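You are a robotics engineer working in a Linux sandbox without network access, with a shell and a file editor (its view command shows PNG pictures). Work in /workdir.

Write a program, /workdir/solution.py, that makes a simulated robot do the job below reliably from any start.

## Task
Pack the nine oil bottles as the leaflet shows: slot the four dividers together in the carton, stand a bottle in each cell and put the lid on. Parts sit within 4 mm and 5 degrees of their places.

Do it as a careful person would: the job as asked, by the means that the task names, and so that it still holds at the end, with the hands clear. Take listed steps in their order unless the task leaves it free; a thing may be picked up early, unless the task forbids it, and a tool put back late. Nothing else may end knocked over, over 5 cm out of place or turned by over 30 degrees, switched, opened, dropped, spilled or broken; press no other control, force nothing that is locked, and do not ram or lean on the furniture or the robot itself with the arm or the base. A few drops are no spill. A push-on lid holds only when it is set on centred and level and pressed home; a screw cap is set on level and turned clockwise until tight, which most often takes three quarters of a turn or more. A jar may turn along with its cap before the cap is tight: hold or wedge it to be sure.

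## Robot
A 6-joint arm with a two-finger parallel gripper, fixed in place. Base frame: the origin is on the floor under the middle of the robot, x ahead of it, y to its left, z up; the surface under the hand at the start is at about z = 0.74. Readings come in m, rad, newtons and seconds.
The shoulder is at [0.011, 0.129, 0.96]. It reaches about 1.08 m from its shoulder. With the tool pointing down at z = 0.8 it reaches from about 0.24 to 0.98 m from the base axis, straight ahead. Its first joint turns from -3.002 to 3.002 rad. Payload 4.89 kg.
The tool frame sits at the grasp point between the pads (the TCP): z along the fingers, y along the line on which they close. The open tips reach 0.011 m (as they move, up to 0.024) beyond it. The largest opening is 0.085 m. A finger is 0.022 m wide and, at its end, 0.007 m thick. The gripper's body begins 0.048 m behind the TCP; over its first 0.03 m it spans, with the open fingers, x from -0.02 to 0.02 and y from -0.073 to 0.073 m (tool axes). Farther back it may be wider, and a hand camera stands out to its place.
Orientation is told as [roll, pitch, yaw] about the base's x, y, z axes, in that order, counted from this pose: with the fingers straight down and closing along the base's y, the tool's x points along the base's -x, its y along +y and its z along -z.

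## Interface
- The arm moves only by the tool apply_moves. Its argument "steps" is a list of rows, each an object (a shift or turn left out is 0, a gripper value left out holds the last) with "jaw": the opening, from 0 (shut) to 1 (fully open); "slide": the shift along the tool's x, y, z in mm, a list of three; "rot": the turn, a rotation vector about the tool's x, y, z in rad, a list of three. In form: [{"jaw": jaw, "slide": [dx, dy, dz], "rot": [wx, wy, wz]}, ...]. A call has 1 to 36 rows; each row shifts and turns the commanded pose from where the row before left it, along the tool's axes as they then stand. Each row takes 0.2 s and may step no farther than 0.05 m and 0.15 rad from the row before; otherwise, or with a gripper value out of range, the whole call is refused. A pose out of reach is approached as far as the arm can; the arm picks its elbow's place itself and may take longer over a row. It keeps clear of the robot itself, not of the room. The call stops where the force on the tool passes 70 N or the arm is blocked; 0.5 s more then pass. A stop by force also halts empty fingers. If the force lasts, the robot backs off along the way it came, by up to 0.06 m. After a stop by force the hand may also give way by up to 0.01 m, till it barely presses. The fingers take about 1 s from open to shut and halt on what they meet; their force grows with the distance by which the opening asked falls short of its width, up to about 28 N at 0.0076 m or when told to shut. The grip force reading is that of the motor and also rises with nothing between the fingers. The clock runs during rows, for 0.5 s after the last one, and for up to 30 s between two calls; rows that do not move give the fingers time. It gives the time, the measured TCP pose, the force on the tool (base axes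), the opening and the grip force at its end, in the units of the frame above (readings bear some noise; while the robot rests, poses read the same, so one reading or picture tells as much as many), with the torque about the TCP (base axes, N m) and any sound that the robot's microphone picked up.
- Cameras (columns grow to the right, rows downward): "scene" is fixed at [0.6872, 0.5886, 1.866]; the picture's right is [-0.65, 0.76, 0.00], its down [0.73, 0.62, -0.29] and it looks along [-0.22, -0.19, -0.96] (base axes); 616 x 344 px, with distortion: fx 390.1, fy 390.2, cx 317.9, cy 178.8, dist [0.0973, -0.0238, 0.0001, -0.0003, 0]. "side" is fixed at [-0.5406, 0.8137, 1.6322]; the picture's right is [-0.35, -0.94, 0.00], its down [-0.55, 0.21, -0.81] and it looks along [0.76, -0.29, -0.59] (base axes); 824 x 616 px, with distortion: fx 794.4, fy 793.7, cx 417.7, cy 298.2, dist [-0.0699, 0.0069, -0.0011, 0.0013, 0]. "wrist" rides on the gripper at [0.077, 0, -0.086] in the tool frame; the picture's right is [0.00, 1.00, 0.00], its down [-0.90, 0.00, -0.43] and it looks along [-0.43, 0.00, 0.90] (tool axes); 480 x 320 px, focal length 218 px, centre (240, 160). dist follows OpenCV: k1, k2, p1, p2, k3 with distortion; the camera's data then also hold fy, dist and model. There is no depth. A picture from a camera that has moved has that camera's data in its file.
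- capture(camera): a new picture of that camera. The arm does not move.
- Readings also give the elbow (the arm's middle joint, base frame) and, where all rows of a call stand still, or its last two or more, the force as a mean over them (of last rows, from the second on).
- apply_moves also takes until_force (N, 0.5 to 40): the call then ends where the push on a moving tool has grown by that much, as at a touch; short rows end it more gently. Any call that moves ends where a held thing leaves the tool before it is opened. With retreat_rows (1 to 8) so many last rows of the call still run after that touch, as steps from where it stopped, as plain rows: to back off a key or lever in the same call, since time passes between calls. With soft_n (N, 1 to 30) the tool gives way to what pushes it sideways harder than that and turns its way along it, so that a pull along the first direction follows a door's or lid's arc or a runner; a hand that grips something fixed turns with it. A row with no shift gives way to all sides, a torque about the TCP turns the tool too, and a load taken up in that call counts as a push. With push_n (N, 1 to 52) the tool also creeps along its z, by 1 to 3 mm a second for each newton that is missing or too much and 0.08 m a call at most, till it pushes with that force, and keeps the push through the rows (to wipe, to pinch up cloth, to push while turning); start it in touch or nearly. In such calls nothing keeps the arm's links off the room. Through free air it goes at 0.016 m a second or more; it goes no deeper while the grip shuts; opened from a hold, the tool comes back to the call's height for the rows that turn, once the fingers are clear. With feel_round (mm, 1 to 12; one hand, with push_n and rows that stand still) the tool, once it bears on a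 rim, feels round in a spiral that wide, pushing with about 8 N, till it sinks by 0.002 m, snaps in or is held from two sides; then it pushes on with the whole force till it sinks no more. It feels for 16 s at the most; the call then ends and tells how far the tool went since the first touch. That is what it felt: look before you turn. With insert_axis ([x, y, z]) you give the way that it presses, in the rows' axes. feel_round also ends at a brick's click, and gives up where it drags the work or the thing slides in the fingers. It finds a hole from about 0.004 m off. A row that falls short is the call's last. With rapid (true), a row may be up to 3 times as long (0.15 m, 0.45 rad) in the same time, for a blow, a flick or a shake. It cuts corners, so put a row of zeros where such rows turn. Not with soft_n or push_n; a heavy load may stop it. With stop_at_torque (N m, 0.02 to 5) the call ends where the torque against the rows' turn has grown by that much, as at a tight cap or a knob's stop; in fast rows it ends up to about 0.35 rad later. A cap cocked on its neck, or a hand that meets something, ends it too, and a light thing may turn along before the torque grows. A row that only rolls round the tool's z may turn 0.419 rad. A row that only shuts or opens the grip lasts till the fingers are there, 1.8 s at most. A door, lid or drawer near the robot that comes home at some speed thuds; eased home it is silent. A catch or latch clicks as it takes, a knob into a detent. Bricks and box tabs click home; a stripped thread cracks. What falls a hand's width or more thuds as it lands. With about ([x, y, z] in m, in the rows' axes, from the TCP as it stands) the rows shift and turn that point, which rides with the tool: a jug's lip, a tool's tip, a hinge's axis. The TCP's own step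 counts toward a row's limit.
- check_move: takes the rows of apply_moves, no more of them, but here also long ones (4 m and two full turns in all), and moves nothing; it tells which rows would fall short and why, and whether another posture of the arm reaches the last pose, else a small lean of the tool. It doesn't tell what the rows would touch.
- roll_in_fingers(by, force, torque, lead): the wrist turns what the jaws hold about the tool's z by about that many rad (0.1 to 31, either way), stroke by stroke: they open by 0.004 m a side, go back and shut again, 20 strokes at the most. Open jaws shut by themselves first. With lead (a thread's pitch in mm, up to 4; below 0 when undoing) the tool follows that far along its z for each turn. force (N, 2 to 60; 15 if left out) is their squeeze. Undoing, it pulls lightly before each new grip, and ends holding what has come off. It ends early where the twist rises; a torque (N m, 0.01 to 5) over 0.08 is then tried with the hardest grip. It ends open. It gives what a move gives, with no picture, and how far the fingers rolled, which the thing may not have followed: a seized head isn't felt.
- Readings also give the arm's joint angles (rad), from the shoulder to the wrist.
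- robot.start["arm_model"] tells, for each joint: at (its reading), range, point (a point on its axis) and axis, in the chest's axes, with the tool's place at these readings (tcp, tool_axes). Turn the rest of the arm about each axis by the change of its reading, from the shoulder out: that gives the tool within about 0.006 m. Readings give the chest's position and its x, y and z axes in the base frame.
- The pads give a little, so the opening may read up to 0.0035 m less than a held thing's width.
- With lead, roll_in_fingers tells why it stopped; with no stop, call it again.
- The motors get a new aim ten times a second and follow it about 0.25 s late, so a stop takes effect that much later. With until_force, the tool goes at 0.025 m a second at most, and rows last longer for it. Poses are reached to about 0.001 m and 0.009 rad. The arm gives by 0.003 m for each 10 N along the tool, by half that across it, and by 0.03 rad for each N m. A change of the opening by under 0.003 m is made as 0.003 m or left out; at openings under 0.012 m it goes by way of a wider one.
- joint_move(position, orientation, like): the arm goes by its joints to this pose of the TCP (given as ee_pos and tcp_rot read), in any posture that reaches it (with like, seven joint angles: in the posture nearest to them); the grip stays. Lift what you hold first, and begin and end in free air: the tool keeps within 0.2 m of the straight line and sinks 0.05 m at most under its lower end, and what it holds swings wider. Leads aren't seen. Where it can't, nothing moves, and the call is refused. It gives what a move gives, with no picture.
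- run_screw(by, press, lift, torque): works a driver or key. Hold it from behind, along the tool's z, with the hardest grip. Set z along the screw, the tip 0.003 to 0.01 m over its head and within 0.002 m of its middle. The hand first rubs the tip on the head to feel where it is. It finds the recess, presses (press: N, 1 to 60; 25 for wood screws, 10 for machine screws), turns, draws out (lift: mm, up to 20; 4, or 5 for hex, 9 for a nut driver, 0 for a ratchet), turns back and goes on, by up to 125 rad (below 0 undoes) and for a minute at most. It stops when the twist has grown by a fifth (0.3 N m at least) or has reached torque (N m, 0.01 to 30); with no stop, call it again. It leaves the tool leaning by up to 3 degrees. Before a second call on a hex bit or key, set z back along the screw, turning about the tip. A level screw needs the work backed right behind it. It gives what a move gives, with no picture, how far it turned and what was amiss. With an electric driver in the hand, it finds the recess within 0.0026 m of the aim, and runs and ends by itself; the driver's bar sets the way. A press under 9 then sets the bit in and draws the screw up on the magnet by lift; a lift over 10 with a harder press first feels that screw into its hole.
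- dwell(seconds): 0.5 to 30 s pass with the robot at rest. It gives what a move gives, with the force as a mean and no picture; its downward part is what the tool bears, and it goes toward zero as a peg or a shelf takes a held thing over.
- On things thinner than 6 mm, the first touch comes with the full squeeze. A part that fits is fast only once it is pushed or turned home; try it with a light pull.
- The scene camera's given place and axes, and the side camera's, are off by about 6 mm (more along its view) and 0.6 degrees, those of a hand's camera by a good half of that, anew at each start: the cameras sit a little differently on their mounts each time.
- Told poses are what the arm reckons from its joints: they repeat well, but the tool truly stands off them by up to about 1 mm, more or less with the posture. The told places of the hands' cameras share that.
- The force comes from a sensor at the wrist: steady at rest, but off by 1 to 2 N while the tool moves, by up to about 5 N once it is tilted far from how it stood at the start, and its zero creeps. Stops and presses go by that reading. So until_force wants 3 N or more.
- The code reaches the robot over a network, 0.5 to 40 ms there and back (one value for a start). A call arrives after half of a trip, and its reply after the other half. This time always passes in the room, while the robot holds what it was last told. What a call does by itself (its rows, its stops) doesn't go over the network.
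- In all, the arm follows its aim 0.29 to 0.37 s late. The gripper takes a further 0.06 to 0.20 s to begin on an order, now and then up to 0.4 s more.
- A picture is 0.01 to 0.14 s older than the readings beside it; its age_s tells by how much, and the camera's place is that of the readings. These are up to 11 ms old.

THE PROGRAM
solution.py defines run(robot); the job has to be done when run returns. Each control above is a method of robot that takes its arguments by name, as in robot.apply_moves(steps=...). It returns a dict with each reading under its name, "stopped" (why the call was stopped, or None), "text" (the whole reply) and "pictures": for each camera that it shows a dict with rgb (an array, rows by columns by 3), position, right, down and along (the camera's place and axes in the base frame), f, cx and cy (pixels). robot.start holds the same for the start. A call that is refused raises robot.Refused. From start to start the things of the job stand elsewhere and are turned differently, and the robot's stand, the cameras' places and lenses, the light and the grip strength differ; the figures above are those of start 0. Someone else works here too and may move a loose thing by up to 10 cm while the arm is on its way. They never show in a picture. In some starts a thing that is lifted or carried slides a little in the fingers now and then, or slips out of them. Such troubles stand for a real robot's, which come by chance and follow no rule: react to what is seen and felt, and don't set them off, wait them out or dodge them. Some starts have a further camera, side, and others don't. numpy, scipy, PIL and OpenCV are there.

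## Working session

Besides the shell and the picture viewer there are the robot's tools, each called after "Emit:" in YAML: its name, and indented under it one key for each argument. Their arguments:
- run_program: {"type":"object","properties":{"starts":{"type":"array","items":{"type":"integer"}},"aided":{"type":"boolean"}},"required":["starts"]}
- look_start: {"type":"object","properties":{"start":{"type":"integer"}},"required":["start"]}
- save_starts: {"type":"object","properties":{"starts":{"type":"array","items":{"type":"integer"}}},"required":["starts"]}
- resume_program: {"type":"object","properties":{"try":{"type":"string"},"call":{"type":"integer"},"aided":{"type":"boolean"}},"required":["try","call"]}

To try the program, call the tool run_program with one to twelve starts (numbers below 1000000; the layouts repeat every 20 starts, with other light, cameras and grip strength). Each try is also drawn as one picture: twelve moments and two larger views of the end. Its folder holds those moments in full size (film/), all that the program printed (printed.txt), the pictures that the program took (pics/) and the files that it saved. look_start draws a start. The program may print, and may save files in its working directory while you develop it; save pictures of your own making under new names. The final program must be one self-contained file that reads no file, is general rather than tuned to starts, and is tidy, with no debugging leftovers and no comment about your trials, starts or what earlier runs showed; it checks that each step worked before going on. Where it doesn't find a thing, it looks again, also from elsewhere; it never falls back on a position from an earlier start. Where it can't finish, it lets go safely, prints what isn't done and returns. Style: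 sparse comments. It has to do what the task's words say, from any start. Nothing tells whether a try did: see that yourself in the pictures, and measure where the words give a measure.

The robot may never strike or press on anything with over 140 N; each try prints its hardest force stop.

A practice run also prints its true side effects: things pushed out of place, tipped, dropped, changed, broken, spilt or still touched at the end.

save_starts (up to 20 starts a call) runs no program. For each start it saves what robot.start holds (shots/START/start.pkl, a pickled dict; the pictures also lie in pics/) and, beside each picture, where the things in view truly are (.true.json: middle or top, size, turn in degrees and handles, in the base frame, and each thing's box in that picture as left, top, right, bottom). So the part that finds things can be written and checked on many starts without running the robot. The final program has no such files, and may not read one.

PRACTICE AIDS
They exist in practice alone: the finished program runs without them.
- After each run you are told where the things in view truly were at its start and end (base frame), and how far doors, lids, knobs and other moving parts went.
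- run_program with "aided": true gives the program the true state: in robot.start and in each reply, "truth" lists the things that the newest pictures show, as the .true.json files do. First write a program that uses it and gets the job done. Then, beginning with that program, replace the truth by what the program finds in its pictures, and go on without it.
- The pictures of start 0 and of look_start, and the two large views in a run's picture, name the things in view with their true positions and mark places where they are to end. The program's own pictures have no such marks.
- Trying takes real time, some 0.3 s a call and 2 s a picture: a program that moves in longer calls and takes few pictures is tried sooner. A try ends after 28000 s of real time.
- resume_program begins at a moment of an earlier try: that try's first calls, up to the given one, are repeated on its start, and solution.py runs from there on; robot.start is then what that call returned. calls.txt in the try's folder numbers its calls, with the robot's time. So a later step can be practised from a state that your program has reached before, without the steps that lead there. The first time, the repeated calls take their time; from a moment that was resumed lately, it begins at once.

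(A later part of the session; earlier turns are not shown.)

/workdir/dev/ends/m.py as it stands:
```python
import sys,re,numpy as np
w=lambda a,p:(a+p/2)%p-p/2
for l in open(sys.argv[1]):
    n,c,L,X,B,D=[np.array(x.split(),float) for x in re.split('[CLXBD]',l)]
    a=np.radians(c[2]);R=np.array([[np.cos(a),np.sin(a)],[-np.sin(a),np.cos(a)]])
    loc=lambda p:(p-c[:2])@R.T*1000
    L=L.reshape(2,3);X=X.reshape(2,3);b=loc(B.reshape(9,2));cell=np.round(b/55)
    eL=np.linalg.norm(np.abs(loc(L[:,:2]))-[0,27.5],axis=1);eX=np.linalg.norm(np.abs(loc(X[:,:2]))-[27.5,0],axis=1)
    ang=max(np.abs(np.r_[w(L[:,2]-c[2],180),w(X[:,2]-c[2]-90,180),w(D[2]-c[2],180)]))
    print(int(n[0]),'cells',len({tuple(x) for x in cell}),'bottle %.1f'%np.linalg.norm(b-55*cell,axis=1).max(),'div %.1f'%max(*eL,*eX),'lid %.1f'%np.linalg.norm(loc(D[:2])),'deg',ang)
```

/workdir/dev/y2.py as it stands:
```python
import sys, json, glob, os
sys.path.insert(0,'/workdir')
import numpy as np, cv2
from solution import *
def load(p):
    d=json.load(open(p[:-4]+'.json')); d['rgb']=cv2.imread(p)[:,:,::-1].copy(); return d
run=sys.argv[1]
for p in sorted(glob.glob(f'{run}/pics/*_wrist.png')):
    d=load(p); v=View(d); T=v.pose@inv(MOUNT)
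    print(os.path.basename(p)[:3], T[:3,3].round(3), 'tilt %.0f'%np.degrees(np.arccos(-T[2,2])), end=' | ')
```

Emit:
run_program:
  starts: [303,311]
  aided: false

```text
start 303: the program ran to its end; ended at 884 s after 470 calls; force stops 0; side effects: none; picture: runs/036_start303/film.png
truly, at the start (base frame, m): bottle carton middle [0.776, 0.552, 0.776], turned 136.0 degrees; long divider middle [0.657, 0.244, 0.778], turned -42.0 degrees; cross divider middle [0.702, 0.295, 0.778], turned -42.0 degrees; long divider middle [0.679, 0.27, 0.778], turned -42.0 degrees; cross divider middle [0.725, 0.32, 0.778], turned -42.0 degrees; oil bottle middle [0.543, 0.661, 0.794], turned 18.0 degrees; oil bottle middle [0.271, 0.719, 0.794], turned -14.0 degrees; oil bottle middle [0.531, 0.467, 0.794], turned 37.0 degrees; oil bottle middle [0.667, 0.47, 0.794], turned 130.0 degrees; oil bottle middle [0.589, 0.541, 0.794], turned -81.0 degrees; oil bottle middle [0.331, 0.588, 0.794], turned 123.0 degrees; oil bottle middle [0.648, 0.706, 0.794], turned -141.0 degrees; oil bottle middle [0.536, 0.921, 0.794], turned 31.0 degrees; oil bottle middle [0.425, 0.788, 0.794], turned -6.0 degrees; carton lid middle [0.917, 0.31, 0.789], turned 137.0 degrees; divider stand middle [0.691, 0.282, 0.752], turned -42.0 degrees
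truly, at the end (base frame, m): bottle carton middle [0.77, 0.546, 0.776], turned 143.0 degrees; long divider middle [0.754, 0.524, 0.776], turned 143.0 degrees; cross divider middle [0.749, 0.563, 0.776], turned -127.0 degrees; long divider middle [0.787, 0.568, 0.776], turned 143.0 degrees; cross divider middle [0.792, 0.53, 0.776], turned -127.0 degrees; oil bottle middle [0.761, 0.623, 0.798], turned -37.0 degrees; oil bottle middle [0.781, 0.47, 0.798], turned -57.0 degrees; oil bottle middle [0.737, 0.502, 0.798], turned 4.0 degrees; oil bottle middle [0.771, 0.545, 0.798], turned 101.0 degrees; oil bottle middle [0.727, 0.578, 0.798], turned -42.0 degrees; oil bottle middle [0.693, 0.535, 0.798], turned 140.0 degrees; oil bottle middle [0.847, 0.557, 0.798], turned -155.0 degrees; oil bottle middle [0.815, 0.513, 0.798], turned 3.0 degrees; oil bottle middle [0.803, 0.59, 0.798], turned -62.0 degrees; carton lid middle [0.771, 0.546, 0.835], turned 143.0 degrees; leaflet middle [0.891, 0.749, 0.873], turned -49.0 degrees
Done: the dividers and the nine bottles are in the carton, and the lid is on.

start 311: the program ran to its end; ended at 742 s after 442 calls; force stops 0; side effects: none; picture: runs/036_start311/film.png
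truly, at the start (base frame, m): bottle carton middle [0.619, 0.538, 0.776], turned -140.0 degrees; long divider middle [0.735, 0.096, 0.778], turned -47.0 degrees; cross divider middle [0.785, 0.143, 0.778], turned -47.0 degrees; long divider middle [0.76, 0.12, 0.778], turned -47.0 degrees; cross divider middle [0.81, 0.166, 0.778], turned -47.0 degrees; oil bottle middle [0.638, 0.273, 0.794], turned -161.0 degrees; oil bottle middle [0.417, 0.67, 0.794], turned 53.0 degrees; oil bottle middle [0.344, 0.756, 0.794], turned 121.0 degrees; oil bottle middle [0.796, 0.481, 0.794], turned -145.0 degrees; oil bottle middle [0.353, 0.605, 0.794], turned 62.0 degrees; oil bottle middle [0.478, 0.761, 0.794], turned 171.0 degrees; oil bottle middle [0.395, 0.502, 0.794], turned -31.0 degrees; oil bottle middle [0.51, 0.845, 0.794], turned 120.0 degrees; oil bottle middle [0.225, 0.64, 0.794], turned -170.0 degrees; carton lid middle [0.882, 0.322, 0.789], turned -20.0 degrees
truly, at the end (base frame, m): bottle carton middle [0.621, 0.542, 0.776], turned -140.0 degrees; long divider middle [0.604, 0.563, 0.776], turned 40.0 degrees; cross divider middle [0.642, 0.559, 0.776], turned -50.0 degrees; long divider middle [0.639, 0.521, 0.776], turned 40.0 degrees; cross divider middle [0.601, 0.524, 0.776], turned 130.0 degrees; oil bottle middle [0.7, 0.536, 0.798], turned -117.0 degrees; oil bottle middle [0.664, 0.578, 0.798], turned 63.0 degrees; oil bottle middle [0.545, 0.548, 0.798], turned 99.0 degrees; oil bottle middle [0.63, 0.619, 0.798], turned -131.0 degrees; oil bottle middle [0.622, 0.543, 0.798], turned 70.0 degrees; oil bottle middle [0.586, 0.585, 0.798], turned 157.0 degrees; oil bottle middle [0.658, 0.5, 0.798], turned -19.0 degrees; oil bottle middle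 [0.615, 0.465, 0.798], turned 127.0 degrees; oil bottle middle [0.58, 0.507, 0.798], turned -173.0 degrees; carton lid middle [0.621, 0.541, 0.835], turned -140.0 degrees; leaflet middle [0.881, 0.686, 0.873], turned -45.0 degrees
Done: the dividers and the nine bottles are in the carton, and the lid is on.
```

Emit:
run_program:
  starts: [312,313,314,315,316,317,318,319,320,321,322,323]
  aided: false

```text
start 312: the program ran to its end; ended at 825 s after 459 calls; force stops 0; side effects: none; picture: runs/037_start312/film.png
truly, at the start (base frame, m): bottle carton middle [0.724, 0.6, 0.776], turned -132.0 degrees; long divider middle [0.722, 0.176, 0.778], turned -41.0 degrees; cross divider middle [0.767, 0.227, 0.778], turned -41.0 degrees; long divider middle [0.744, 0.201, 0.778], turned -41.0 degrees; cross divider middle [0.789, 0.253, 0.778], turned -41.0 degrees; oil bottle middle [0.608, 0.329, 0.794], turned -82.0 degrees; oil bottle middle [0.547, 0.602, 0.794], turned -45.0 degrees; oil bottle middle [0.325, 0.888, 0.794], turned 180.0 degrees; oil bottle middle [0.374, 0.658, 0.794], turned -176.0 degrees; oil bottle middle [0.383, 0.802, 0.794], turned -161.0 degrees; oil bottle middle [0.468, 0.58, 0.794], turned 86.0 degrees; oil bottle middle [0.681, 0.426, 0.794], turned -108.0 degrees; oil bottle middle [0.292, 0.721, 0.794], turned -22.0 degrees; oil bottle middle [0.593, 0.804, 0.794], turned 7.0 degrees; carton lid middle [0.897, 0.389, 0.789], turned 74.0 degrees; divider stand middle [0.755, 0.214, 0.752], turned -41.0 degrees
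truly, at the end (base frame, m): bottle carton middle [0.724, 0.601, 0.776], turned -126.0 degrees; long divider middle [0.702, 0.618, 0.776], turned -126.0 degrees; cross divider middle [0.74, 0.623, 0.776], turned 144.0 degrees; long divider middle [0.746, 0.585, 0.776], turned -126.0 degrees; cross divider middle [0.709, 0.579, 0.776], turned 144.0 degrees; oil bottle middle [0.648, 0.589, 0.798], turned -24.0 degrees; oil bottle middle [0.756, 0.645, 0.798], turned -96.0 degrees; oil bottle middle [0.769, 0.569, 0.798], turned 145.0 degrees; oil bottle middle [0.711, 0.679, 0.798], turned 123.0 degrees; oil bottle middle [0.737, 0.523, 0.798], turned 168.0 degrees; oil bottle middle [0.679, 0.634, 0.798], turned 119.0 degrees; oil bottle middle [0.692, 0.556, 0.798], turned -58.0 degrees; oil bottle middle [0.724, 0.602, 0.798], turned -8.0 degrees; oil bottle middle [0.8, 0.612, 0.798], turned -10.0 degrees; carton lid middle [0.723, 0.601, 0.835], turned 54.0 degrees; leaflet middle [0.904, 0.734, 0.873], turned -43.0 degrees
Done: the dividers and the nine bottles are in the carton, and the lid is on.

start 313: the program ran to its end; ended at 702 s after 454 calls; force stops 0; side effects: none; picture: runs/037_start313/film.png
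truly, at the start (base frame, m): bottle carton middle [0.674, 0.476, 0.776], turned -53.0 degrees; long divider middle [0.686, 0.178, 0.778], turned -39.0 degrees; cross divider middle [0.729, 0.23, 0.778], turned -39.0 degrees; long divider middle [0.708, 0.204, 0.778], turned -39.0 degrees; cross divider middle [0.751, 0.257, 0.778], turned -39.0 degrees; oil bottle middle [0.478, 0.425, 0.794], turned -131.0 degrees; oil bottle middle [0.273, 0.729, 0.794], turned 127.0 degrees; oil bottle middle [0.337, 0.681, 0.794], turned 111.0 degrees; oil bottle middle [0.546, 0.313, 0.794], turned 108.0 degrees; oil bottle middle [0.475, 0.671, 0.794], turned 54.0 degrees; oil bottle middle [0.494, 0.749, 0.794], turned -40.0 degrees; oil bottle middle [0.475, 0.554, 0.794], turned 131.0 degrees; oil bottle middle [0.37, 0.489, 0.794], turned 74.0 degrees; oil bottle middle [0.597, 0.634, 0.794], turned -82.0 degrees; carton lid middle [0.973, 0.325, 0.789], turned -44.0 degrees
truly, at the end (base frame, m): bottle carton middle [0.673, 0.477, 0.776], turned -53.0 degrees; long divider middle [0.651, 0.46, 0.776], turned 127.0 degrees; cross divider middle [0.657, 0.498, 0.776], turned -143.0 degrees; long divider middle [0.695, 0.493, 0.776], turned -53.0 degrees; cross divider middle [0.69, 0.456, 0.776], turned -143.0 degrees; oil bottle middle [0.596, 0.487, 0.798], turned -134.0 degrees; oil bottle middle [0.64, 0.519, 0.798], turned 95.0 degrees; oil bottle middle [0.675, 0.478, 0.798], turned 111.0 degrees; oil bottle middle [0.662, 0.401, 0.798], turned 150.0 degrees; oil bottle middle [0.751, 0.466, 0.798], turned 73.0 degrees; oil bottle middle [0.683, 0.554, 0.798], turned -59.0 degrees; oil bottle middle [0.705, 0.433, 0.798], turned 154.0 degrees; oil bottle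 middle [0.629, 0.444, 0.798], turned 83.0 degrees; oil bottle middle [0.716, 0.511, 0.798], turned -66.0 degrees; carton lid middle [0.673, 0.477, 0.835], turned -53.0 degrees; divider stand middle [0.719, 0.218, 0.752], turned -39.0 degrees
Done: the dividers and the nine bottles are in the carton, and the lid is on.

start 314: the program ran to its end; ended at 891 s after 457 calls; force stops 0; side effects: none; picture: runs/037_start314/film.png
truly, at the start (base frame, m): bottle carton middle [0.699, 0.504, 0.776], turned 148.0 degrees; long divider middle [0.741, 0.177, 0.778], turned -57.0 degrees; cross divider middle [0.798, 0.213, 0.778], turned -57.0 degrees; long divider middle [0.77, 0.195, 0.778], turned -57.0 degrees; cross divider middle [0.827, 0.232, 0.778], turned -57.0 degrees; oil bottle middle [0.54, 0.594, 0.794], turned 41.0 degrees; oil bottle middle [0.397, 0.546, 0.794], turned -69.0 degrees; oil bottle middle [0.607, 0.772, 0.794], turned -176.0 degrees; oil bottle middle [0.582, 0.348, 0.794], turned -134.0 degrees; oil bottle middle [0.446, 0.614, 0.794], turned 47.0 degrees; oil bottle middle [0.399, 0.711, 0.794], turned -33.0 degrees; oil bottle middle [0.65, 0.689, 0.794], turned -8.0 degrees; oil bottle middle [0.602, 0.628, 0.794], turned 52.0 degrees; oil bottle middle [0.498, 0.692, 0.794], turned 138.0 degrees; carton lid middle [0.931, 0.364, 0.789], turned 138.0 degrees
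truly, at the end (base frame, m): bottle carton middle [0.698, 0.504, 0.776], turned 148.0 degrees; long divider middle [0.684, 0.481, 0.776], turned 148.0 degrees; cross divider middle [0.675, 0.519, 0.776], turned -122.0 degrees; long divider middle [0.713, 0.528, 0.776], turned 148.0 degrees; cross divider middle [0.721, 0.491, 0.776], turned -122.0 degrees; oil bottle middle [0.697, 0.504, 0.798], turned 0.0 degrees; oil bottle middle [0.714, 0.429, 0.798], turned -94.0 degrees; oil bottle middle [0.774, 0.52, 0.798], turned 165.0 degrees; oil bottle middle [0.669, 0.458, 0.798], turned -157.0 degrees; oil bottle middle [0.652, 0.534, 0.798], turned 2.0 degrees; oil bottle middle [0.744, 0.476, 0.798], turned -62.0 degrees; oil bottle middle [0.622, 0.488, 0.798], turned -43.0 degrees; oil bottle middle [0.728, 0.551, 0.798], turned 14.0 degrees; oil bottle middle [0.682, 0.58, 0.798], turned 94.0 degrees; carton lid middle [0.698, 0.504, 0.835], turned 148.0 degrees; divider stand middle [0.784, 0.204, 0.752], turned -57.0 degrees
Done: the dividers and the nine bottles are in the carton, and the lid is on.

start 315: the program ran to its end; ended at 770 s after 472 calls; force stops 0; side effects: none; picture: runs/037_start315/film.png
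truly, at the start (base frame, m): bottle carton middle [0.626, 0.429, 0.776], turned -44.0 degrees; long divider middle [0.731, 0.104, 0.778], turned -50.0 degrees; cross divider middle [0.784, 0.147, 0.778], turned -50.0 degrees; long divider middle [0.758, 0.126, 0.778], turned -50.0 degrees; cross divider middle [0.81, 0.169, 0.778], turned -50.0 degrees; oil bottle middle [0.563, 0.585, 0.794], turned -100.0 degrees; oil bottle middle [0.381, 0.519, 0.794], turned 3.0 degrees; oil bottle middle [0.407, 0.642, 0.794], turned 37.0 degrees; oil bottle middle [0.316, 0.632, 0.794], turned -149.0 degrees; oil bottle middle [0.593, 0.787, 0.794], turned 152.0 degrees; oil bottle middle [0.483, 0.543, 0.794], turned 12.0 degrees; oil bottle middle [0.591, 0.258, 0.794], turned -178.0 degrees; oil bottle middle [0.442, 0.464, 0.794], turned 177.0 degrees; oil bottle middle [0.806, 0.441, 0.794], turned 161.0 degrees; carton lid middle [1.035, 0.303, 0.789], turned -38.0 degrees; divider stand middle [0.771, 0.137, 0.752], turned -50.0 degrees
truly, at the end (base frame, m): bottle carton middle [0.626, 0.429, 0.776], turned -44.0 degrees; long divider middle [0.606, 0.41, 0.776], turned 136.0 degrees; cross divider middle [0.606, 0.449, 0.776], turned -135.0 degrees; long divider middle [0.645, 0.45, 0.776], turned 136.0 degrees; cross divider middle [0.645, 0.411, 0.776], turned -134.0 degrees; oil bottle middle [0.665, 0.471, 0.798], turned -67.0 degrees; oil bottle middle [0.587, 0.468, 0.798], turned 29.0 degrees; oil bottle middle [0.626, 0.507, 0.798], turned 60.0 degrees; oil bottle middle [0.627, 0.431, 0.798], turned -136.0 degrees; oil bottle middle [0.548, 0.429, 0.798], turned -179.0 degrees; oil bottle middle [0.666, 0.392, 0.798], turned -7.0 degrees; oil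 bottle middle [0.588, 0.39, 0.798], turned -124.0 degrees; oil bottle middle [0.627, 0.351, 0.798], turned 157.0 degrees; oil bottle middle [0.704, 0.431, 0.798], turned 164.0 degrees; carton lid middle [0.626, 0.427, 0.835], turned -44.0 degrees; divider stand middle [0.771, 0.137, 0.752], turned -51.0 degrees
Done: the dividers and the nine bottles are in the carton, and the lid is on.

start 316: the program ran to its end; ended at 747 s after 445 calls; force stops 0; side effects: none; picture: runs/037_start316/film.png
truly, at the start (base frame, m): bottle carton middle [0.604, 0.398, 0.776], turned -49.0 degrees; long divider middle [0.624, 0.152, 0.778], turned -58.0 degrees; cross divider middle [0.681, 0.188, 0.778], turned -58.0 degrees; long divider middle [0.653, 0.17, 0.778], turned -58.0 degrees; cross divider middle [0.71, 0.206, 0.778], turned -58.0 degrees; oil bottle middle [0.392, 0.351, 0.794], turned 85.0 degrees; oil bottle middle [0.183, 0.606, 0.794], turned -143.0 degrees; oil bottle middle [0.386, 0.592, 0.794], turned 11.0 degrees; oil bottle middle [0.506, 0.799, 0.794], turned -80.0 degrees; oil bottle middle [0.484, 0.702, 0.794], turned 56.0 degrees; oil bottle middle [0.316, 0.449, 0.794], turned -18.0 degrees; oil bottle middle [0.2, 0.716, 0.794], turned 123.0 degrees; oil bottle middle [0.485, 0.488, 0.794], turned -124.0 degrees; oil bottle middle [0.53, 0.552, 0.794], turned 109.0 degrees; carton lid middle [0.924, 0.312, 0.789], turned -1.0 degrees
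truly, at the end (base frame, m): bottle carton middle [0.602, 0.4, 0.776], turned -49.0 degrees; long divider middle [0.582, 0.382, 0.776], turned 131.0 degrees; cross divider middle [0.584, 0.421, 0.776], turned -139.0 degrees; long divider middle [0.623, 0.418, 0.776], turned -49.0 degrees; cross divider middle [0.62, 0.38, 0.776], turned -139.0 degrees; oil bottle middle [0.56, 0.365, 0.798], turned 118.0 degrees; oil bottle middle [0.564, 0.441, 0.798], turned -152.0 degrees; oil bottle middle [0.637, 0.358, 0.798], turned -19.0 degrees; oil bottle middle [0.523, 0.406, 0.798], turned -72.0 degrees; oil bottle middle [0.679, 0.394, 0.798], turned 29.0 degrees; oil bottle middle [0.595, 0.324, 0.798], turned -47.0 degrees; oil bottle middle [0.643, 0.436, 0.798], turned 124.0 degrees; oil bottle middle [0.601, 0.4, 0.798], turned -93.0 degrees; oil bottle middle [0.609, 0.477, 0.798], turned 129.0 degrees; carton lid middle [0.602, 0.401, 0.835], turned -49.0 degrees; divider stand middle [0.667, 0.179, 0.752], turned -58.0 degrees
Done: the dividers and the nine bottles are in the carton, and the lid is on.

start 317: the program ran to its end; ended at 836 s after 454 calls; force stops 0; side effects: none; picture: runs/037_start317/film.png
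truly, at the start (base frame, m): bottle carton middle [0.679, 0.458, 0.776], turned -125.0 degrees; long divider middle [0.809, 0.096, 0.778], turned -45.0 degrees; cross divider middle [0.857, 0.144, 0.778], turned -45.0 degrees; long divider middle [0.833, 0.12, 0.778], turned -45.0 degrees; cross divider middle [0.881, 0.168, 0.778], turned -45.0 degrees; oil bottle middle [0.672, 0.263, 0.794], turned 47.0 degrees; oil bottle middle [0.404, 0.439, 0.794], turned -56.0 degrees; oil bottle middle [0.341, 0.665, 0.794], turned 152.0 degrees; oil bottle middle [0.569, 0.272, 0.794], turned -102.0 degrees; oil bottle middle [0.508, 0.365, 0.794], turned -50.0 degrees; oil bottle middle [0.504, 0.491, 0.794], turned 17.0 degrees; oil bottle middle [0.421, 0.701, 0.794], turned -61.0 degrees; oil bottle middle [0.424, 0.576, 0.794], turned 17.0 degrees; oil bottle middle [0.51, 0.74, 0.794], turned -170.0 degrees; carton lid middle [0.97, 0.446, 0.789], turned 136.0 degrees
truly, at the end (base frame, m): bottle carton middle [0.682, 0.463, 0.776], turned -126.0 degrees; long divider middle [0.66, 0.479, 0.776], turned 54.0 degrees; cross divider middle [0.698, 0.485, 0.776], turned -36.0 degrees; long divider middle [0.705, 0.447, 0.776], turned 54.0 degrees; cross divider middle [0.667, 0.441, 0.776], turned 144.0 degrees; oil bottle middle [0.681, 0.462, 0.798], turned 31.0 degrees; oil bottle middle [0.606, 0.45, 0.798], turned -97.0 degrees; oil bottle middle [0.695, 0.386, 0.798], turned 117.0 degrees; oil bottle middle [0.639, 0.496, 0.798], turned -47.0 degrees; oil bottle middle [0.672, 0.54, 0.798], turned -4.0 degrees; oil bottle middle [0.649, 0.418, 0.798], turned -24.0 degrees; oil bottle middle [0.727, 0.43, 0.798], turned -91.0 degrees; oil bottle middle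 [0.715, 0.507, 0.798], turned -32.0 degrees; oil bottle middle [0.76, 0.476, 0.798], turned 165.0 degrees; carton lid middle [0.681, 0.464, 0.835], turned 54.0 degrees; leaflet middle [0.764, 0.731, 0.873], turned -47.0 degrees
Done: the dividers and the nine bottles are in the carton, and the lid is on.

start 318: the program ran to its end; ended at 758 s after 444 calls; force stops 0; side effects: none; picture: runs/037_start318/film.png
truly, at the start (base frame, m): bottle carton middle [0.713, 0.537, 0.776], turned -45.0 degrees; long divider middle [0.826, 0.066, 0.778], turned -51.0 degrees; cross divider middle [0.879, 0.109, 0.778], turned -51.0 degrees; long divider middle [0.853, 0.087, 0.778], turned -51.0 degrees; cross divider middle [0.906, 0.13, 0.778], turned -51.0 degrees; oil bottle middle [0.758, 0.233, 0.794], turned -102.0 degrees; oil bottle middle [0.498, 0.44, 0.794], turned -151.0 degrees; oil bottle middle [0.368, 0.525, 0.794], turned -177.0 degrees; oil bottle middle [0.521, 0.616, 0.794], turned 46.0 degrees; oil bottle middle [0.355, 0.657, 0.794], turned 136.0 degrees; oil bottle middle [0.681, 0.317, 0.794], turned 55.0 degrees; oil bottle middle [0.478, 0.555, 0.794], turned -24.0 degrees; oil bottle middle [0.498, 0.693, 0.794], turned 114.0 degrees; oil bottle middle [0.703, 0.718, 0.794], turned 133.0 degrees; carton lid middle [1.005, 0.245, 0.789], turned 38.0 degrees; divider stand middle [0.866, 0.098, 0.752], turned -51.0 degrees
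truly, at the end (base frame, m): bottle carton middle [0.712, 0.538, 0.776], turned -45.0 degrees; long divider middle [0.693, 0.519, 0.776], turned -45.0 degrees; cross divider middle [0.694, 0.558, 0.776], turned -134.0 degrees; long divider middle [0.732, 0.558, 0.776], turned -45.0 degrees; cross divider middle [0.732, 0.519, 0.776], turned -134.0 degrees; oil bottle middle [0.751, 0.499, 0.798], turned -84.0 degrees; oil bottle middle [0.675, 0.5, 0.798], turned -114.0 degrees; oil bottle middle [0.635, 0.537, 0.798], turned -164.0 degrees; oil bottle middle [0.711, 0.616, 0.798], turned 79.0 degrees; oil bottle middle [0.713, 0.538, 0.798], turned 152.0 degrees; oil bottle middle [0.675, 0.576, 0.798], turned 100.0 degrees; oil bottle middle [0.713, 0.46, 0.798], turned -42.0 degrees; oil bottle middle [0.752, 0.577, 0.798], turned 51.0 degrees; oil bottle middle [0.791, 0.537, 0.798], turned 121.0 degrees; carton lid middle [0.714, 0.538, 0.835], turned -45.0 degrees; leaflet middle [0.996, 0.64, 0.873], turned -47.0 degrees
Done: the dividers and the nine bottles are in the carton, and the lid is on.

start 319: the program ran to its end; ended at 858 s after 491 calls; force stops 0; side effects: none; picture: runs/037_start319/film.png
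truly, at the start (base frame, m): bottle carton middle [0.808, 0.503, 0.776], turned -70.0 degrees; long divider middle [0.837, 0.136, 0.778], turned -42.0 degrees; cross divider middle [0.882, 0.187, 0.778], turned -42.0 degrees; long divider middle [0.859, 0.161, 0.778], turned -42.0 degrees; cross divider middle [0.904, 0.212, 0.778], turned -42.0 degrees; oil bottle middle [0.567, 0.538, 0.794], turned -87.0 degrees; oil bottle middle [0.478, 0.572, 0.794], turned -87.0 degrees; oil bottle middle [0.614, 0.796, 0.794], turned -20.0 degrees; oil bottle middle [0.592, 0.708, 0.794], turned -15.0 degrees; oil bottle middle [0.611, 0.438, 0.794], turned -107.0 degrees; oil bottle middle [0.753, 0.693, 0.794], turned 109.0 degrees; oil bottle middle [0.639, 0.335, 0.794], turned 111.0 degrees; oil bottle middle [0.382, 0.666, 0.794], turned -100.0 degrees; oil bottle middle [0.641, 0.624, 0.794], turned 12.0 degrees; carton lid middle [1.016, 0.324, 0.789], turned -40.0 degrees
truly, at the end (base frame, m): bottle carton middle [0.806, 0.501, 0.776], turned -69.0 degrees; long divider middle [0.779, 0.492, 0.776], turned 111.0 degrees; cross divider middle [0.814, 0.476, 0.776], turned -160.0 degrees; long divider middle [0.831, 0.511, 0.776], turned -69.0 degrees; cross divider middle [0.796, 0.527, 0.776], turned -159.0 degrees; oil bottle middle [0.826, 0.451, 0.798], turned -75.0 degrees; oil bottle middle [0.735, 0.533, 0.798], turned -103.0 degrees; oil bottle middle [0.839, 0.572, 0.798], turned -39.0 degrees; oil bottle middle [0.878, 0.469, 0.798], turned -10.0 degrees; oil bottle middle [0.756, 0.482, 0.798], turned -96.0 degrees; oil bottle middle [0.858, 0.521, 0.798], turned 125.0 degrees; oil bottle middle [0.775, 0.431, 0.798], turned 141.0 degrees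; oil bottle middle [0.806, 0.502, 0.798], turned -115.0 degrees; oil bottle middle [0.787, 0.554, 0.798], turned 3.0 degrees; carton lid middle [0.805, 0.5, 0.835], turned -69.0 degrees; leaflet middle [1.012, 0.707, 0.873], turned -43.0 degrees
Setback: the carton is out of reach.
Done: the dividers and the nine bottles are in the carton, and the lid is on.

start 320: the program ran to its end; ended at 724 s after 457 calls; force stops 0; side effects: none; picture: runs/037_start320/film.png
truly, at the start (base frame, m): bottle carton middle [0.568, 0.452, 0.776], turned -47.0 degrees; long divider middle [0.637, 0.113, 0.778], turned -47.0 degrees; cross divider middle [0.687, 0.159, 0.778], turned -47.0 degrees; long divider middle [0.662, 0.136, 0.778], turned -47.0 degrees; cross divider middle [0.712, 0.182, 0.778], turned -47.0 degrees; oil bottle middle [0.356, 0.802, 0.794], turned -64.0 degrees; oil bottle middle [0.44, 0.517, 0.794], turned 123.0 degrees; oil bottle middle [0.448, 0.615, 0.794], turned -64.0 degrees; oil bottle middle [0.513, 0.277, 0.794], turned -100.0 degrees; oil bottle middle [0.177, 0.616, 0.794], turned -22.0 degrees; oil bottle middle [0.326, 0.483, 0.794], turned -82.0 degrees; oil bottle middle [0.468, 0.371, 0.794], turned -135.0 degrees; oil bottle middle [0.296, 0.614, 0.794], turned -86.0 degrees; oil bottle middle [0.576, 0.666, 0.794], turned -141.0 degrees; carton lid middle [0.822, 0.32, 0.789], turned -65.0 degrees
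truly, at the end (base frame, m): bottle carton middle [0.565, 0.455, 0.776], turned -47.0 degrees; long divider middle [0.544, 0.437, 0.776], turned 133.0 degrees; cross divider middle [0.546, 0.476, 0.776], turned -137.0 degrees; long divider middle [0.584, 0.474, 0.776], turned -47.0 degrees; cross divider middle [0.583, 0.436, 0.776], turned -137.0 degrees; oil bottle middle [0.642, 0.453, 0.798], turned -96.0 degrees; oil bottle middle [0.565, 0.455, 0.798], turned 141.0 degrees; oil bottle middle [0.569, 0.533, 0.798], turned -47.0 degrees; oil bottle middle [0.488, 0.458, 0.798], turned -55.0 degrees; oil bottle middle [0.528, 0.494, 0.798], turned -26.0 degrees; oil bottle middle [0.562, 0.376, 0.798], turned -107.0 degrees; oil bottle middle [0.525, 0.418, 0.798], turned -106.0 degrees; oil bottle middle [0.603, 0.415, 0.798], turned -117.0 degrees; oil bottle middle [0.606, 0.493, 0.798], turned -122.0 degrees; carton lid middle [0.564, 0.456, 0.835], turned -47.0 degrees; divider stand middle [0.676, 0.149, 0.752], turned -48.0 degrees
Done: the dividers and the nine bottles are in the carton, and the lid is on.

start 321: the program ran to its end; ended at 818 s after 458 calls; force stops 0; side effects: none; picture: runs/037_start321/film.png
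truly, at the start (base frame, m): bottle carton middle [0.723, 0.395, 0.776], turned -133.0 degrees; long divider middle [0.672, 0.088, 0.778], turned -48.0 degrees; cross divider middle [0.722, 0.133, 0.778], turned -48.0 degrees; long divider middle [0.697, 0.11, 0.778], turned -48.0 degrees; cross divider middle [0.747, 0.156, 0.778], turned -48.0 degrees; oil bottle middle [0.441, 0.419, 0.794], turned -148.0 degrees; oil bottle middle [0.418, 0.554, 0.794], turned 79.0 degrees; oil bottle middle [0.608, 0.6, 0.794], turned 133.0 degrees; oil bottle middle [0.255, 0.677, 0.794], turned -169.0 degrees; oil bottle middle [0.556, 0.309, 0.794], turned 134.0 degrees; oil bottle middle [0.511, 0.641, 0.794], turned -30.0 degrees; oil bottle middle [0.531, 0.536, 0.794], turned -41.0 degrees; oil bottle middle [0.23, 0.541, 0.794], turned 39.0 degrees; oil bottle middle [0.374, 0.722, 0.794], turned -131.0 degrees; carton lid middle [0.935, 0.253, 0.789], turned -66.0 degrees; divider stand middle [0.709, 0.122, 0.752], turned -48.0 degrees
truly, at the end (base frame, m): bottle carton middle [0.725, 0.398, 0.776], turned -133.0 degrees; long divider middle [0.706, 0.417, 0.776], turned 47.0 degrees; cross divider middle [0.745, 0.418, 0.776], turned 136.0 degrees; long divider middle [0.746, 0.38, 0.776], turned 47.0 degrees; cross divider middle [0.708, 0.378, 0.776], turned 137.0 degrees; oil bottle middle [0.685, 0.436, 0.798], turned -119.0 degrees; oil bottle middle [0.688, 0.359, 0.798], turned 19.0 degrees; oil bottle middle [0.803, 0.4, 0.798], turned 114.0 degrees; oil bottle middle [0.727, 0.399, 0.798], turned 119.0 degrees; oil bottle middle [0.723, 0.478, 0.798], turned -179.0 degrees; oil bottle middle [0.729, 0.321, 0.798], turned -59.0 degrees; oil bottle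 middle [0.763, 0.438, 0.798], turned -87.0 degrees; oil bottle middle [0.649, 0.397, 0.798], turned 41.0 degrees; oil bottle middle [0.766, 0.36, 0.798], turned -171.0 degrees; carton lid middle [0.727, 0.398, 0.835], turned -133.0 degrees; divider stand middle [0.708, 0.12, 0.752], turned -48.0 degrees
Done: the dividers and the nine bottles are in the carton, and the lid is on.

start 322: the program ran to its end; ended at 775 s after 474 calls; force stops 0; side effects: none; picture: runs/037_start322/film.png
truly, at the start (base frame, m): bottle carton middle [0.745, 0.424, 0.776], turned -44.0 degrees; long divider middle [0.813, 0.089, 0.778], turned -37.0 degrees; cross divider middle [0.854, 0.144, 0.778], turned -37.0 degrees; long divider middle [0.833, 0.116, 0.778], turned -37.0 degrees; cross divider middle [0.874, 0.171, 0.778], turned -37.0 degrees; oil bottle middle [0.783, 0.605, 0.794], turned -15.0 degrees; oil bottle middle [0.658, 0.612, 0.794], turned -80.0 degrees; oil bottle middle [0.651, 0.304, 0.794], turned -113.0 degrees; oil bottle middle [0.491, 0.491, 0.794], turned -12.0 degrees; oil bottle middle [0.621, 0.851, 0.794], turned -38.0 degrees; oil bottle middle [0.504, 0.646, 0.794], turned 41.0 degrees; oil bottle middle [0.449, 0.569, 0.794], turned 89.0 degrees; oil bottle middle [0.577, 0.451, 0.794], turned 21.0 degrees; oil bottle middle [0.562, 0.351, 0.794], turned -157.0 degrees; carton lid middle [0.99, 0.311, 0.789], turned -32.0 degrees
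truly, at the end (base frame, m): bottle carton middle [0.745, 0.426, 0.776], turned -44.0 degrees; long divider middle [0.725, 0.407, 0.776], turned -44.0 degrees; cross divider middle [0.725, 0.445, 0.776], turned -134.0 degrees; long divider middle [0.764, 0.446, 0.776], turned 136.0 degrees; cross divider middle [0.765, 0.408, 0.776], turned -134.0 degrees; oil bottle middle [0.707, 0.385, 0.798], turned -52.0 degrees; oil bottle middle [0.823, 0.426, 0.798], turned -96.0 degrees; oil bottle middle [0.745, 0.427, 0.798], turned -66.0 degrees; oil bottle middle [0.706, 0.465, 0.798], turned 18.0 degrees; oil bottle middle [0.668, 0.425, 0.798], turned -17.0 degrees; oil bottle middle [0.783, 0.466, 0.798], turned 60.0 degrees; oil bottle middle [0.744, 0.505, 0.798], turned 112.0 degrees; oil bottle middle [0.784, 0.388, 0.798], turned 8.0 degrees; oil bottle middle [0.747, 0.347, 0.798], turned -165.0 degrees; carton lid middle [0.745, 0.426, 0.835], turned -44.0 degrees; divider stand middle [0.843, 0.13, 0.752], turned -37.0 degrees
Done: the dividers and the nine bottles are in the carton, and the lid is on.

start 323: the program ran to its end; ended at 870 s after 464 calls; force stops 0; side effects: none; picture: runs/037_start323/film.png
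truly, at the start (base frame, m): bottle carton middle [0.776, 0.552, 0.776], turned 136.0 degrees; long divider middle [0.657, 0.245, 0.778], turned -42.0 degrees; cross divider middle [0.702, 0.295, 0.778], turned -42.0 degrees; long divider middle [0.679, 0.27, 0.778], turned -42.0 degrees; cross divider middle [0.725, 0.32, 0.778], turned -42.0 degrees; oil bottle middle [0.543, 0.661, 0.794], turned 18.0 degrees; oil bottle middle [0.27, 0.719, 0.794], turned -14.0 degrees; oil bottle middle [0.531, 0.467, 0.794], turned 37.0 degrees; oil bottle middle [0.667, 0.47, 0.794], turned 130.0 degrees; oil bottle middle [0.589, 0.541, 0.794], turned -81.0 degrees; oil bottle middle [0.331, 0.588, 0.794], turned 123.0 degrees; oil bottle middle [0.648, 0.706, 0.794], turned -141.0 degrees; oil bottle middle [0.536, 0.921, 0.794], turned 31.0 degrees; oil bottle middle [0.425, 0.788, 0.794], turned -6.0 degrees; carton lid middle [0.917, 0.31, 0.789], turned 137.0 degrees; divider stand middle [0.691, 0.282, 0.752], turned -42.0 degrees
truly, at the end (base frame, m): bottle carton middle [0.77, 0.548, 0.776], turned 143.0 degrees; long divider middle [0.753, 0.527, 0.776], turned 143.0 degrees; cross divider middle [0.749, 0.565, 0.776], turned -127.0 degrees; long divider middle [0.787, 0.571, 0.776], turned 143.0 degrees; cross divider middle [0.792, 0.533, 0.776], turned -127.0 degrees; oil bottle middle [0.814, 0.515, 0.798], turned -2.0 degrees; oil bottle middle [0.781, 0.473, 0.798], turned -54.0 degrees; oil bottle middle [0.737, 0.505, 0.798], turned 0.0 degrees; oil bottle middle [0.77, 0.549, 0.798], turned 102.0 degrees; oil bottle middle [0.727, 0.581, 0.798], turned -42.0 degrees; oil bottle middle [0.693, 0.541, 0.798], turned 142.0 degrees; oil bottle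 middle [0.848, 0.559, 0.798], turned -155.0 degrees; oil bottle middle [0.804, 0.592, 0.798], turned -36.0 degrees; oil bottle middle [0.76, 0.627, 0.798], turned -73.0 degrees; carton lid middle [0.771, 0.548, 0.835], turned 143.0 degrees; leaflet middle [0.891, 0.749, 0.873], turned -49.0 degrees
Done: the dividers and the nine bottles are in the carton, and the lid is on.
```

```bash
cd /workdir && cat > dev/ends/037.txt <<'EOF'
312 C .724 .601 -126 L .702 .618 -126 .746 .585 -126 X .74 .623 144 .709 .579 144 B .648 .589 .756 .645 .769 .569 .711 .679 .737 .523 .679 .634 .692 .556 .724 .602 .8 .612 D .723 .601 54
313 C .673 .477 -53 L .651 .46 127 .695 .493 -53 X .657 .498 -143 .69 .456 -143 B .596 .487 .64 .519 .675 .478 .662 .401 .751 .466 .683 .554 .705 .433 .629 .444 .716 .511 D .673 .477 -53
314 C .698 .504 148 L .684 .481 148 .713 .528 148 X .675 .519 -122 .721 .491 -122 B .697 .504 .714 .429 .774 .52 .669 .458 .652 .534 .744 .476 .622 .488 .728 .551 .682 .58 D .698 .504 148
315 C .626 .429 -44 L .606 .41 136 .645 .45 136 X .606 .449 -135 .645 .411 -134 B .665 .471 .587 .468 .626 .507 .627 .431 .548 .429 .666 .392 .588 .39 .627 .351 .704 .431 D .626 .427 -44
316 C .602 .4 -49 L .582 .382 131 .623 .418 -49 X .584 .421 -139 .62 .38 -139 B .56 .365 .564 .441 .637 .358 .523 .406 .679 .394 .595 .324 .643 .436 .601 .4 .609 .477 D .602 .401 -49
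317 C .682 .463 -126 L .66 .479 54 .705 .447 54 X .698 .485 -36 .667 .441 144 B .681 .462 .606 .45 .695 .386 .639 .496 .672 .54 .649 .418 .727 .43 .715 .507 .76 .476 D .681 .464 54
318 C .712 .538 -45 L .693 .519 -45 .732 .558 -45 X .694 .558 -134 .732 .519 -134 B .751 .499 .675 .5 .635 .537 .711 .616 .713 .538 .675 .576 .713 .46 .752 .577 .791 .537 D .714 .538 -45
319 C .806 .501 -69 L .779 .492 111 .831 .511 -69 X .814 .476 -160 .796 .527 -159 B .826 .451 .735 .533 .839 .572 .878 .469 .756 .482 .858 .521 .775 .431 .806 .502 .787 .554 D .805 .5 -69
320 C .565 .455 -47 L .544 .437 133 .584 .474 -47 X .546 .476 -137 .583 .436 -137 B .642 .453 .565 .455 .569 .533 .488 .458 .528 .494 .562 .376 .525 .418 .603 .415 .606 .493 D .564 .456 -47
321 C .725 .398 -133 L .706 .417 47 .746 .38 47 X .745 .418 136 .708 .378 137 B .685 .436 .688 .359 .803 .4 .727 .399 .723 .478 .729 .321 .763 .438 .649 .397 .766 .36 D .727 .398 -133
322 C .745 .426 -44 L .725 .407 -44 .764 .446 136 X .725 .445 -134 .765 .408 -134 B .707 .385 .823 .426 .745 .427 .706 .465 .668 .425 .783 .466 .744 .505 .784 .388 .747 .347 D .745 .426 -44
323 C .77 .548 143 L .753 .527 143 .787 .571 143 X .749 .565 -127 .792 .533 -127 B .814 .515 .781 .473 .737 .505 .77 .549 .727 .581 .693 .541 .848 .559 .804 .592 .76 .627 D .771 .548 143
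EOF
python dev/ends/m.py dev/ends/037.txt; python dev/y2.py runs/037_start319; echo; cmp solution.py runs/037_start319/solution.py && echo same
```

```text
312 cells 9 bottle 1.4 div 1.2 lid 1.0 deg 0.0
313 cells 9 bottle 2.2 div 1.1 lid 0.0 deg 0.0
314 cells 9 bottle 1.7 div 1.6 lid 0.0 deg 0.0
315 cells 9 bottle 2.6 div 1.4 lid 2.0 deg 1.0
316 cells 9 bottle 2.2 div 0.8 lid 1.0 deg 0.0
317 cells 9 bottle 2.2 div 1.2 lid 1.4 deg 0.0
318 cells 9 bottle 2.1 div 1.5 lid 2.0 deg 1.0
319 cells 9 bottle 1.8 div 2.0 lid 1.4 deg 1.0
320 cells 9 bottle 1.3 div 1.3 lid 1.4 deg 0.0
321 cells 9 bottle 2.4 div 1.8 lid 2.0 deg 1.0
322 cells 9 bottle 1.5 div 1.2 lid 0.0 deg 0.0
323 cells 9 bottle 3.8 div 1.6 lid 1.0 deg 0.0
000 [0.093 0.589 1.036] tilt 0 | 005 [0.771 0.467 1.118] tilt 14 | 011 [0.762 0.536 0.937] tilt 14 | 017 [0.712 0.426 0.968] tilt 34 | 021 [0.827 0.453 0.938] tilt 15 | 025 [0.766 0.462 0.92 ] tilt 15 | 029 [0.679 0.189 1.097] tilt 14 | 033 [0.821 0.153 0.977] tilt 14 | 036 [0.888 0.257 1.098] tilt 14 | 040 [0.587 0.638 1.097] tilt 14 | 044 [0.309 0.598 1.097] tilt 14 | 061 [0.763 0.464 0.957] tilt 14 | 065 [0.842 0.132 0.882] tilt 5 | 070 [0.836 0.137 0.802] tilt 5 | 075 [0.836 0.137 0.892] tilt 5 | 080 [0.723 0.473 0.907] tilt 5 | 086 [0.777 0.492 0.889] tilt 5 | 112 [0.879 0.144 0.882] tilt 20 | 116 [0.859 0.162 0.806] tilt 20 | 122 [0.859 0.162 0.897] tilt 20 | 125 [0.724 0.474 0.913] tilt 20 | 131 [0.827 0.512 0.893] tilt 20 | 155 [0.885 0.183 0.881] tilt 5 | 159 [0.881 0.187 0.802] tilt 5 | 164 [0.881 0.188 0.892] tilt 5 | 169 [0.77  0.586 0.907] tilt 5 | 184 [0.764 0.462 0.997] tilt 15 | 187 [0.832 0.165 1.097] tilt 14 | 190 [0.845 0.176 0.978] tilt 15 | 194 [0.916 0.203 0.881] tilt 10 | 198 [0.904 0.212 0.802] tilt 10 | 203 [0.905 0.213 0.892] tilt 10 | 208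 [0.77  0.585 0.907] tilt 10 | 213 [0.794 0.526 0.889] tilt 10 | 236 [0.882 0.187 0.881] tilt 0 | 240 [0.882 0.187 0.802] tilt 0 | 246 [0.882 0.188 0.892] tilt 0 | 249 [0.833 0.417 0.909] tilt 0 | 254 [0.812 0.476 0.888] tilt 0 | 277 [0.602 0.77  0.919] tilt 20 | 281 [0.613 0.794 0.844] tilt 20 | 286 [0.613 0.794 0.969] tilt 20 | 290 [0.834 0.571 0.974] tilt 20 | 300 [0.818 0.551 0.923] tilt 20 | 303 [0.732 0.665 0.917] tilt 25 | 308 [0.751 0.692 0.844] tilt 25 | 313 [0.751 0.692 0.969] tilt 25 | 316 [0.856 0.519 0.974] tilt 25 | 327 [0.845 0.488 0.921] tilt 25 | 330 [0.576 0.681 0.921] tilt 20 | 334 [0.59  0.705 0.845] tilt 20 | 339 [0.59  0.706 0.97 ] tilt 20 | 342 [0.875 0.466 0.975] tilt 20 | 353 [0.866 0.442 0.924] tilt 20 | 356 [0.633 0.612 0.922] tilt 10 | 360 [0.64  0.623 0.844] tilt 10 | 365 [0.64  0.623 0.968] tilt 10 | 369 [0.785 0.552 0.973] tilt 10 | 379 [0.776 0.543 0.926] tilt 10 | 382 [0.38  0.66  0.926] tilt 5 | 386 [0.382 0.666 0.845] tilt 5 | 392 [0.382 0.666 0.97 ] tilt 5 | 395 [0.806 0.502 0.973] tilt 5 | 405 [0.802 0.496 0.928] tilt 5 | 408 [0.562 0.533 0.925] tilt 5 | 413 [0.566 0.539 0.844] tilt 5 | 418 [0.565 0.538 0.969] tilt 5 | 421 [0.825 0.45  0.972] tilt 5 | 431 [0.822 0.444 0.928] tilt 5 | 434 [0.477 0.573 0.924] tilt 0 | 439 [0.478 0.572 0.844] tilt 0 | 444 [0.478 0.572 0.969] tilt 0 | 447 [0.735 0.534 0.973] tilt 0 | 457 [0.735 0.534 0.928] tilt 0 | 460 [0.611 0.437 0.924] tilt 0 | 465 [0.611 0.438 0.844] tilt 0 | 470 [0.611 0.439 0.969] tilt 0 | 473 [0.754 0.482 0.973] tilt 0 | 483 [0.755 0.483 0.928] tilt 0 | 486 [0.639 0.334 0.923] tilt 0 | 490 [0.639 0.336 0.844] tilt 0 | 496 [0.638 0.335 0.969] tilt 0 | 499 [0.774 0.431 0.974] tilt 0 | 509 [0.774 0.431 0.928] tilt 0 | 512 [0.767 0.463 0.997] tilt 14 | 516 [0.981 0.294 0.915] tilt 31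 | 521 [1.011 0.32  0.845] tilt 31 | 526 [1.012 0.32  0.969] tilt 30 | 529 [0.8   0.499 0.975] tilt 31 | 540 [0.768 0.463 1.017] tilt 14 | 
same
```

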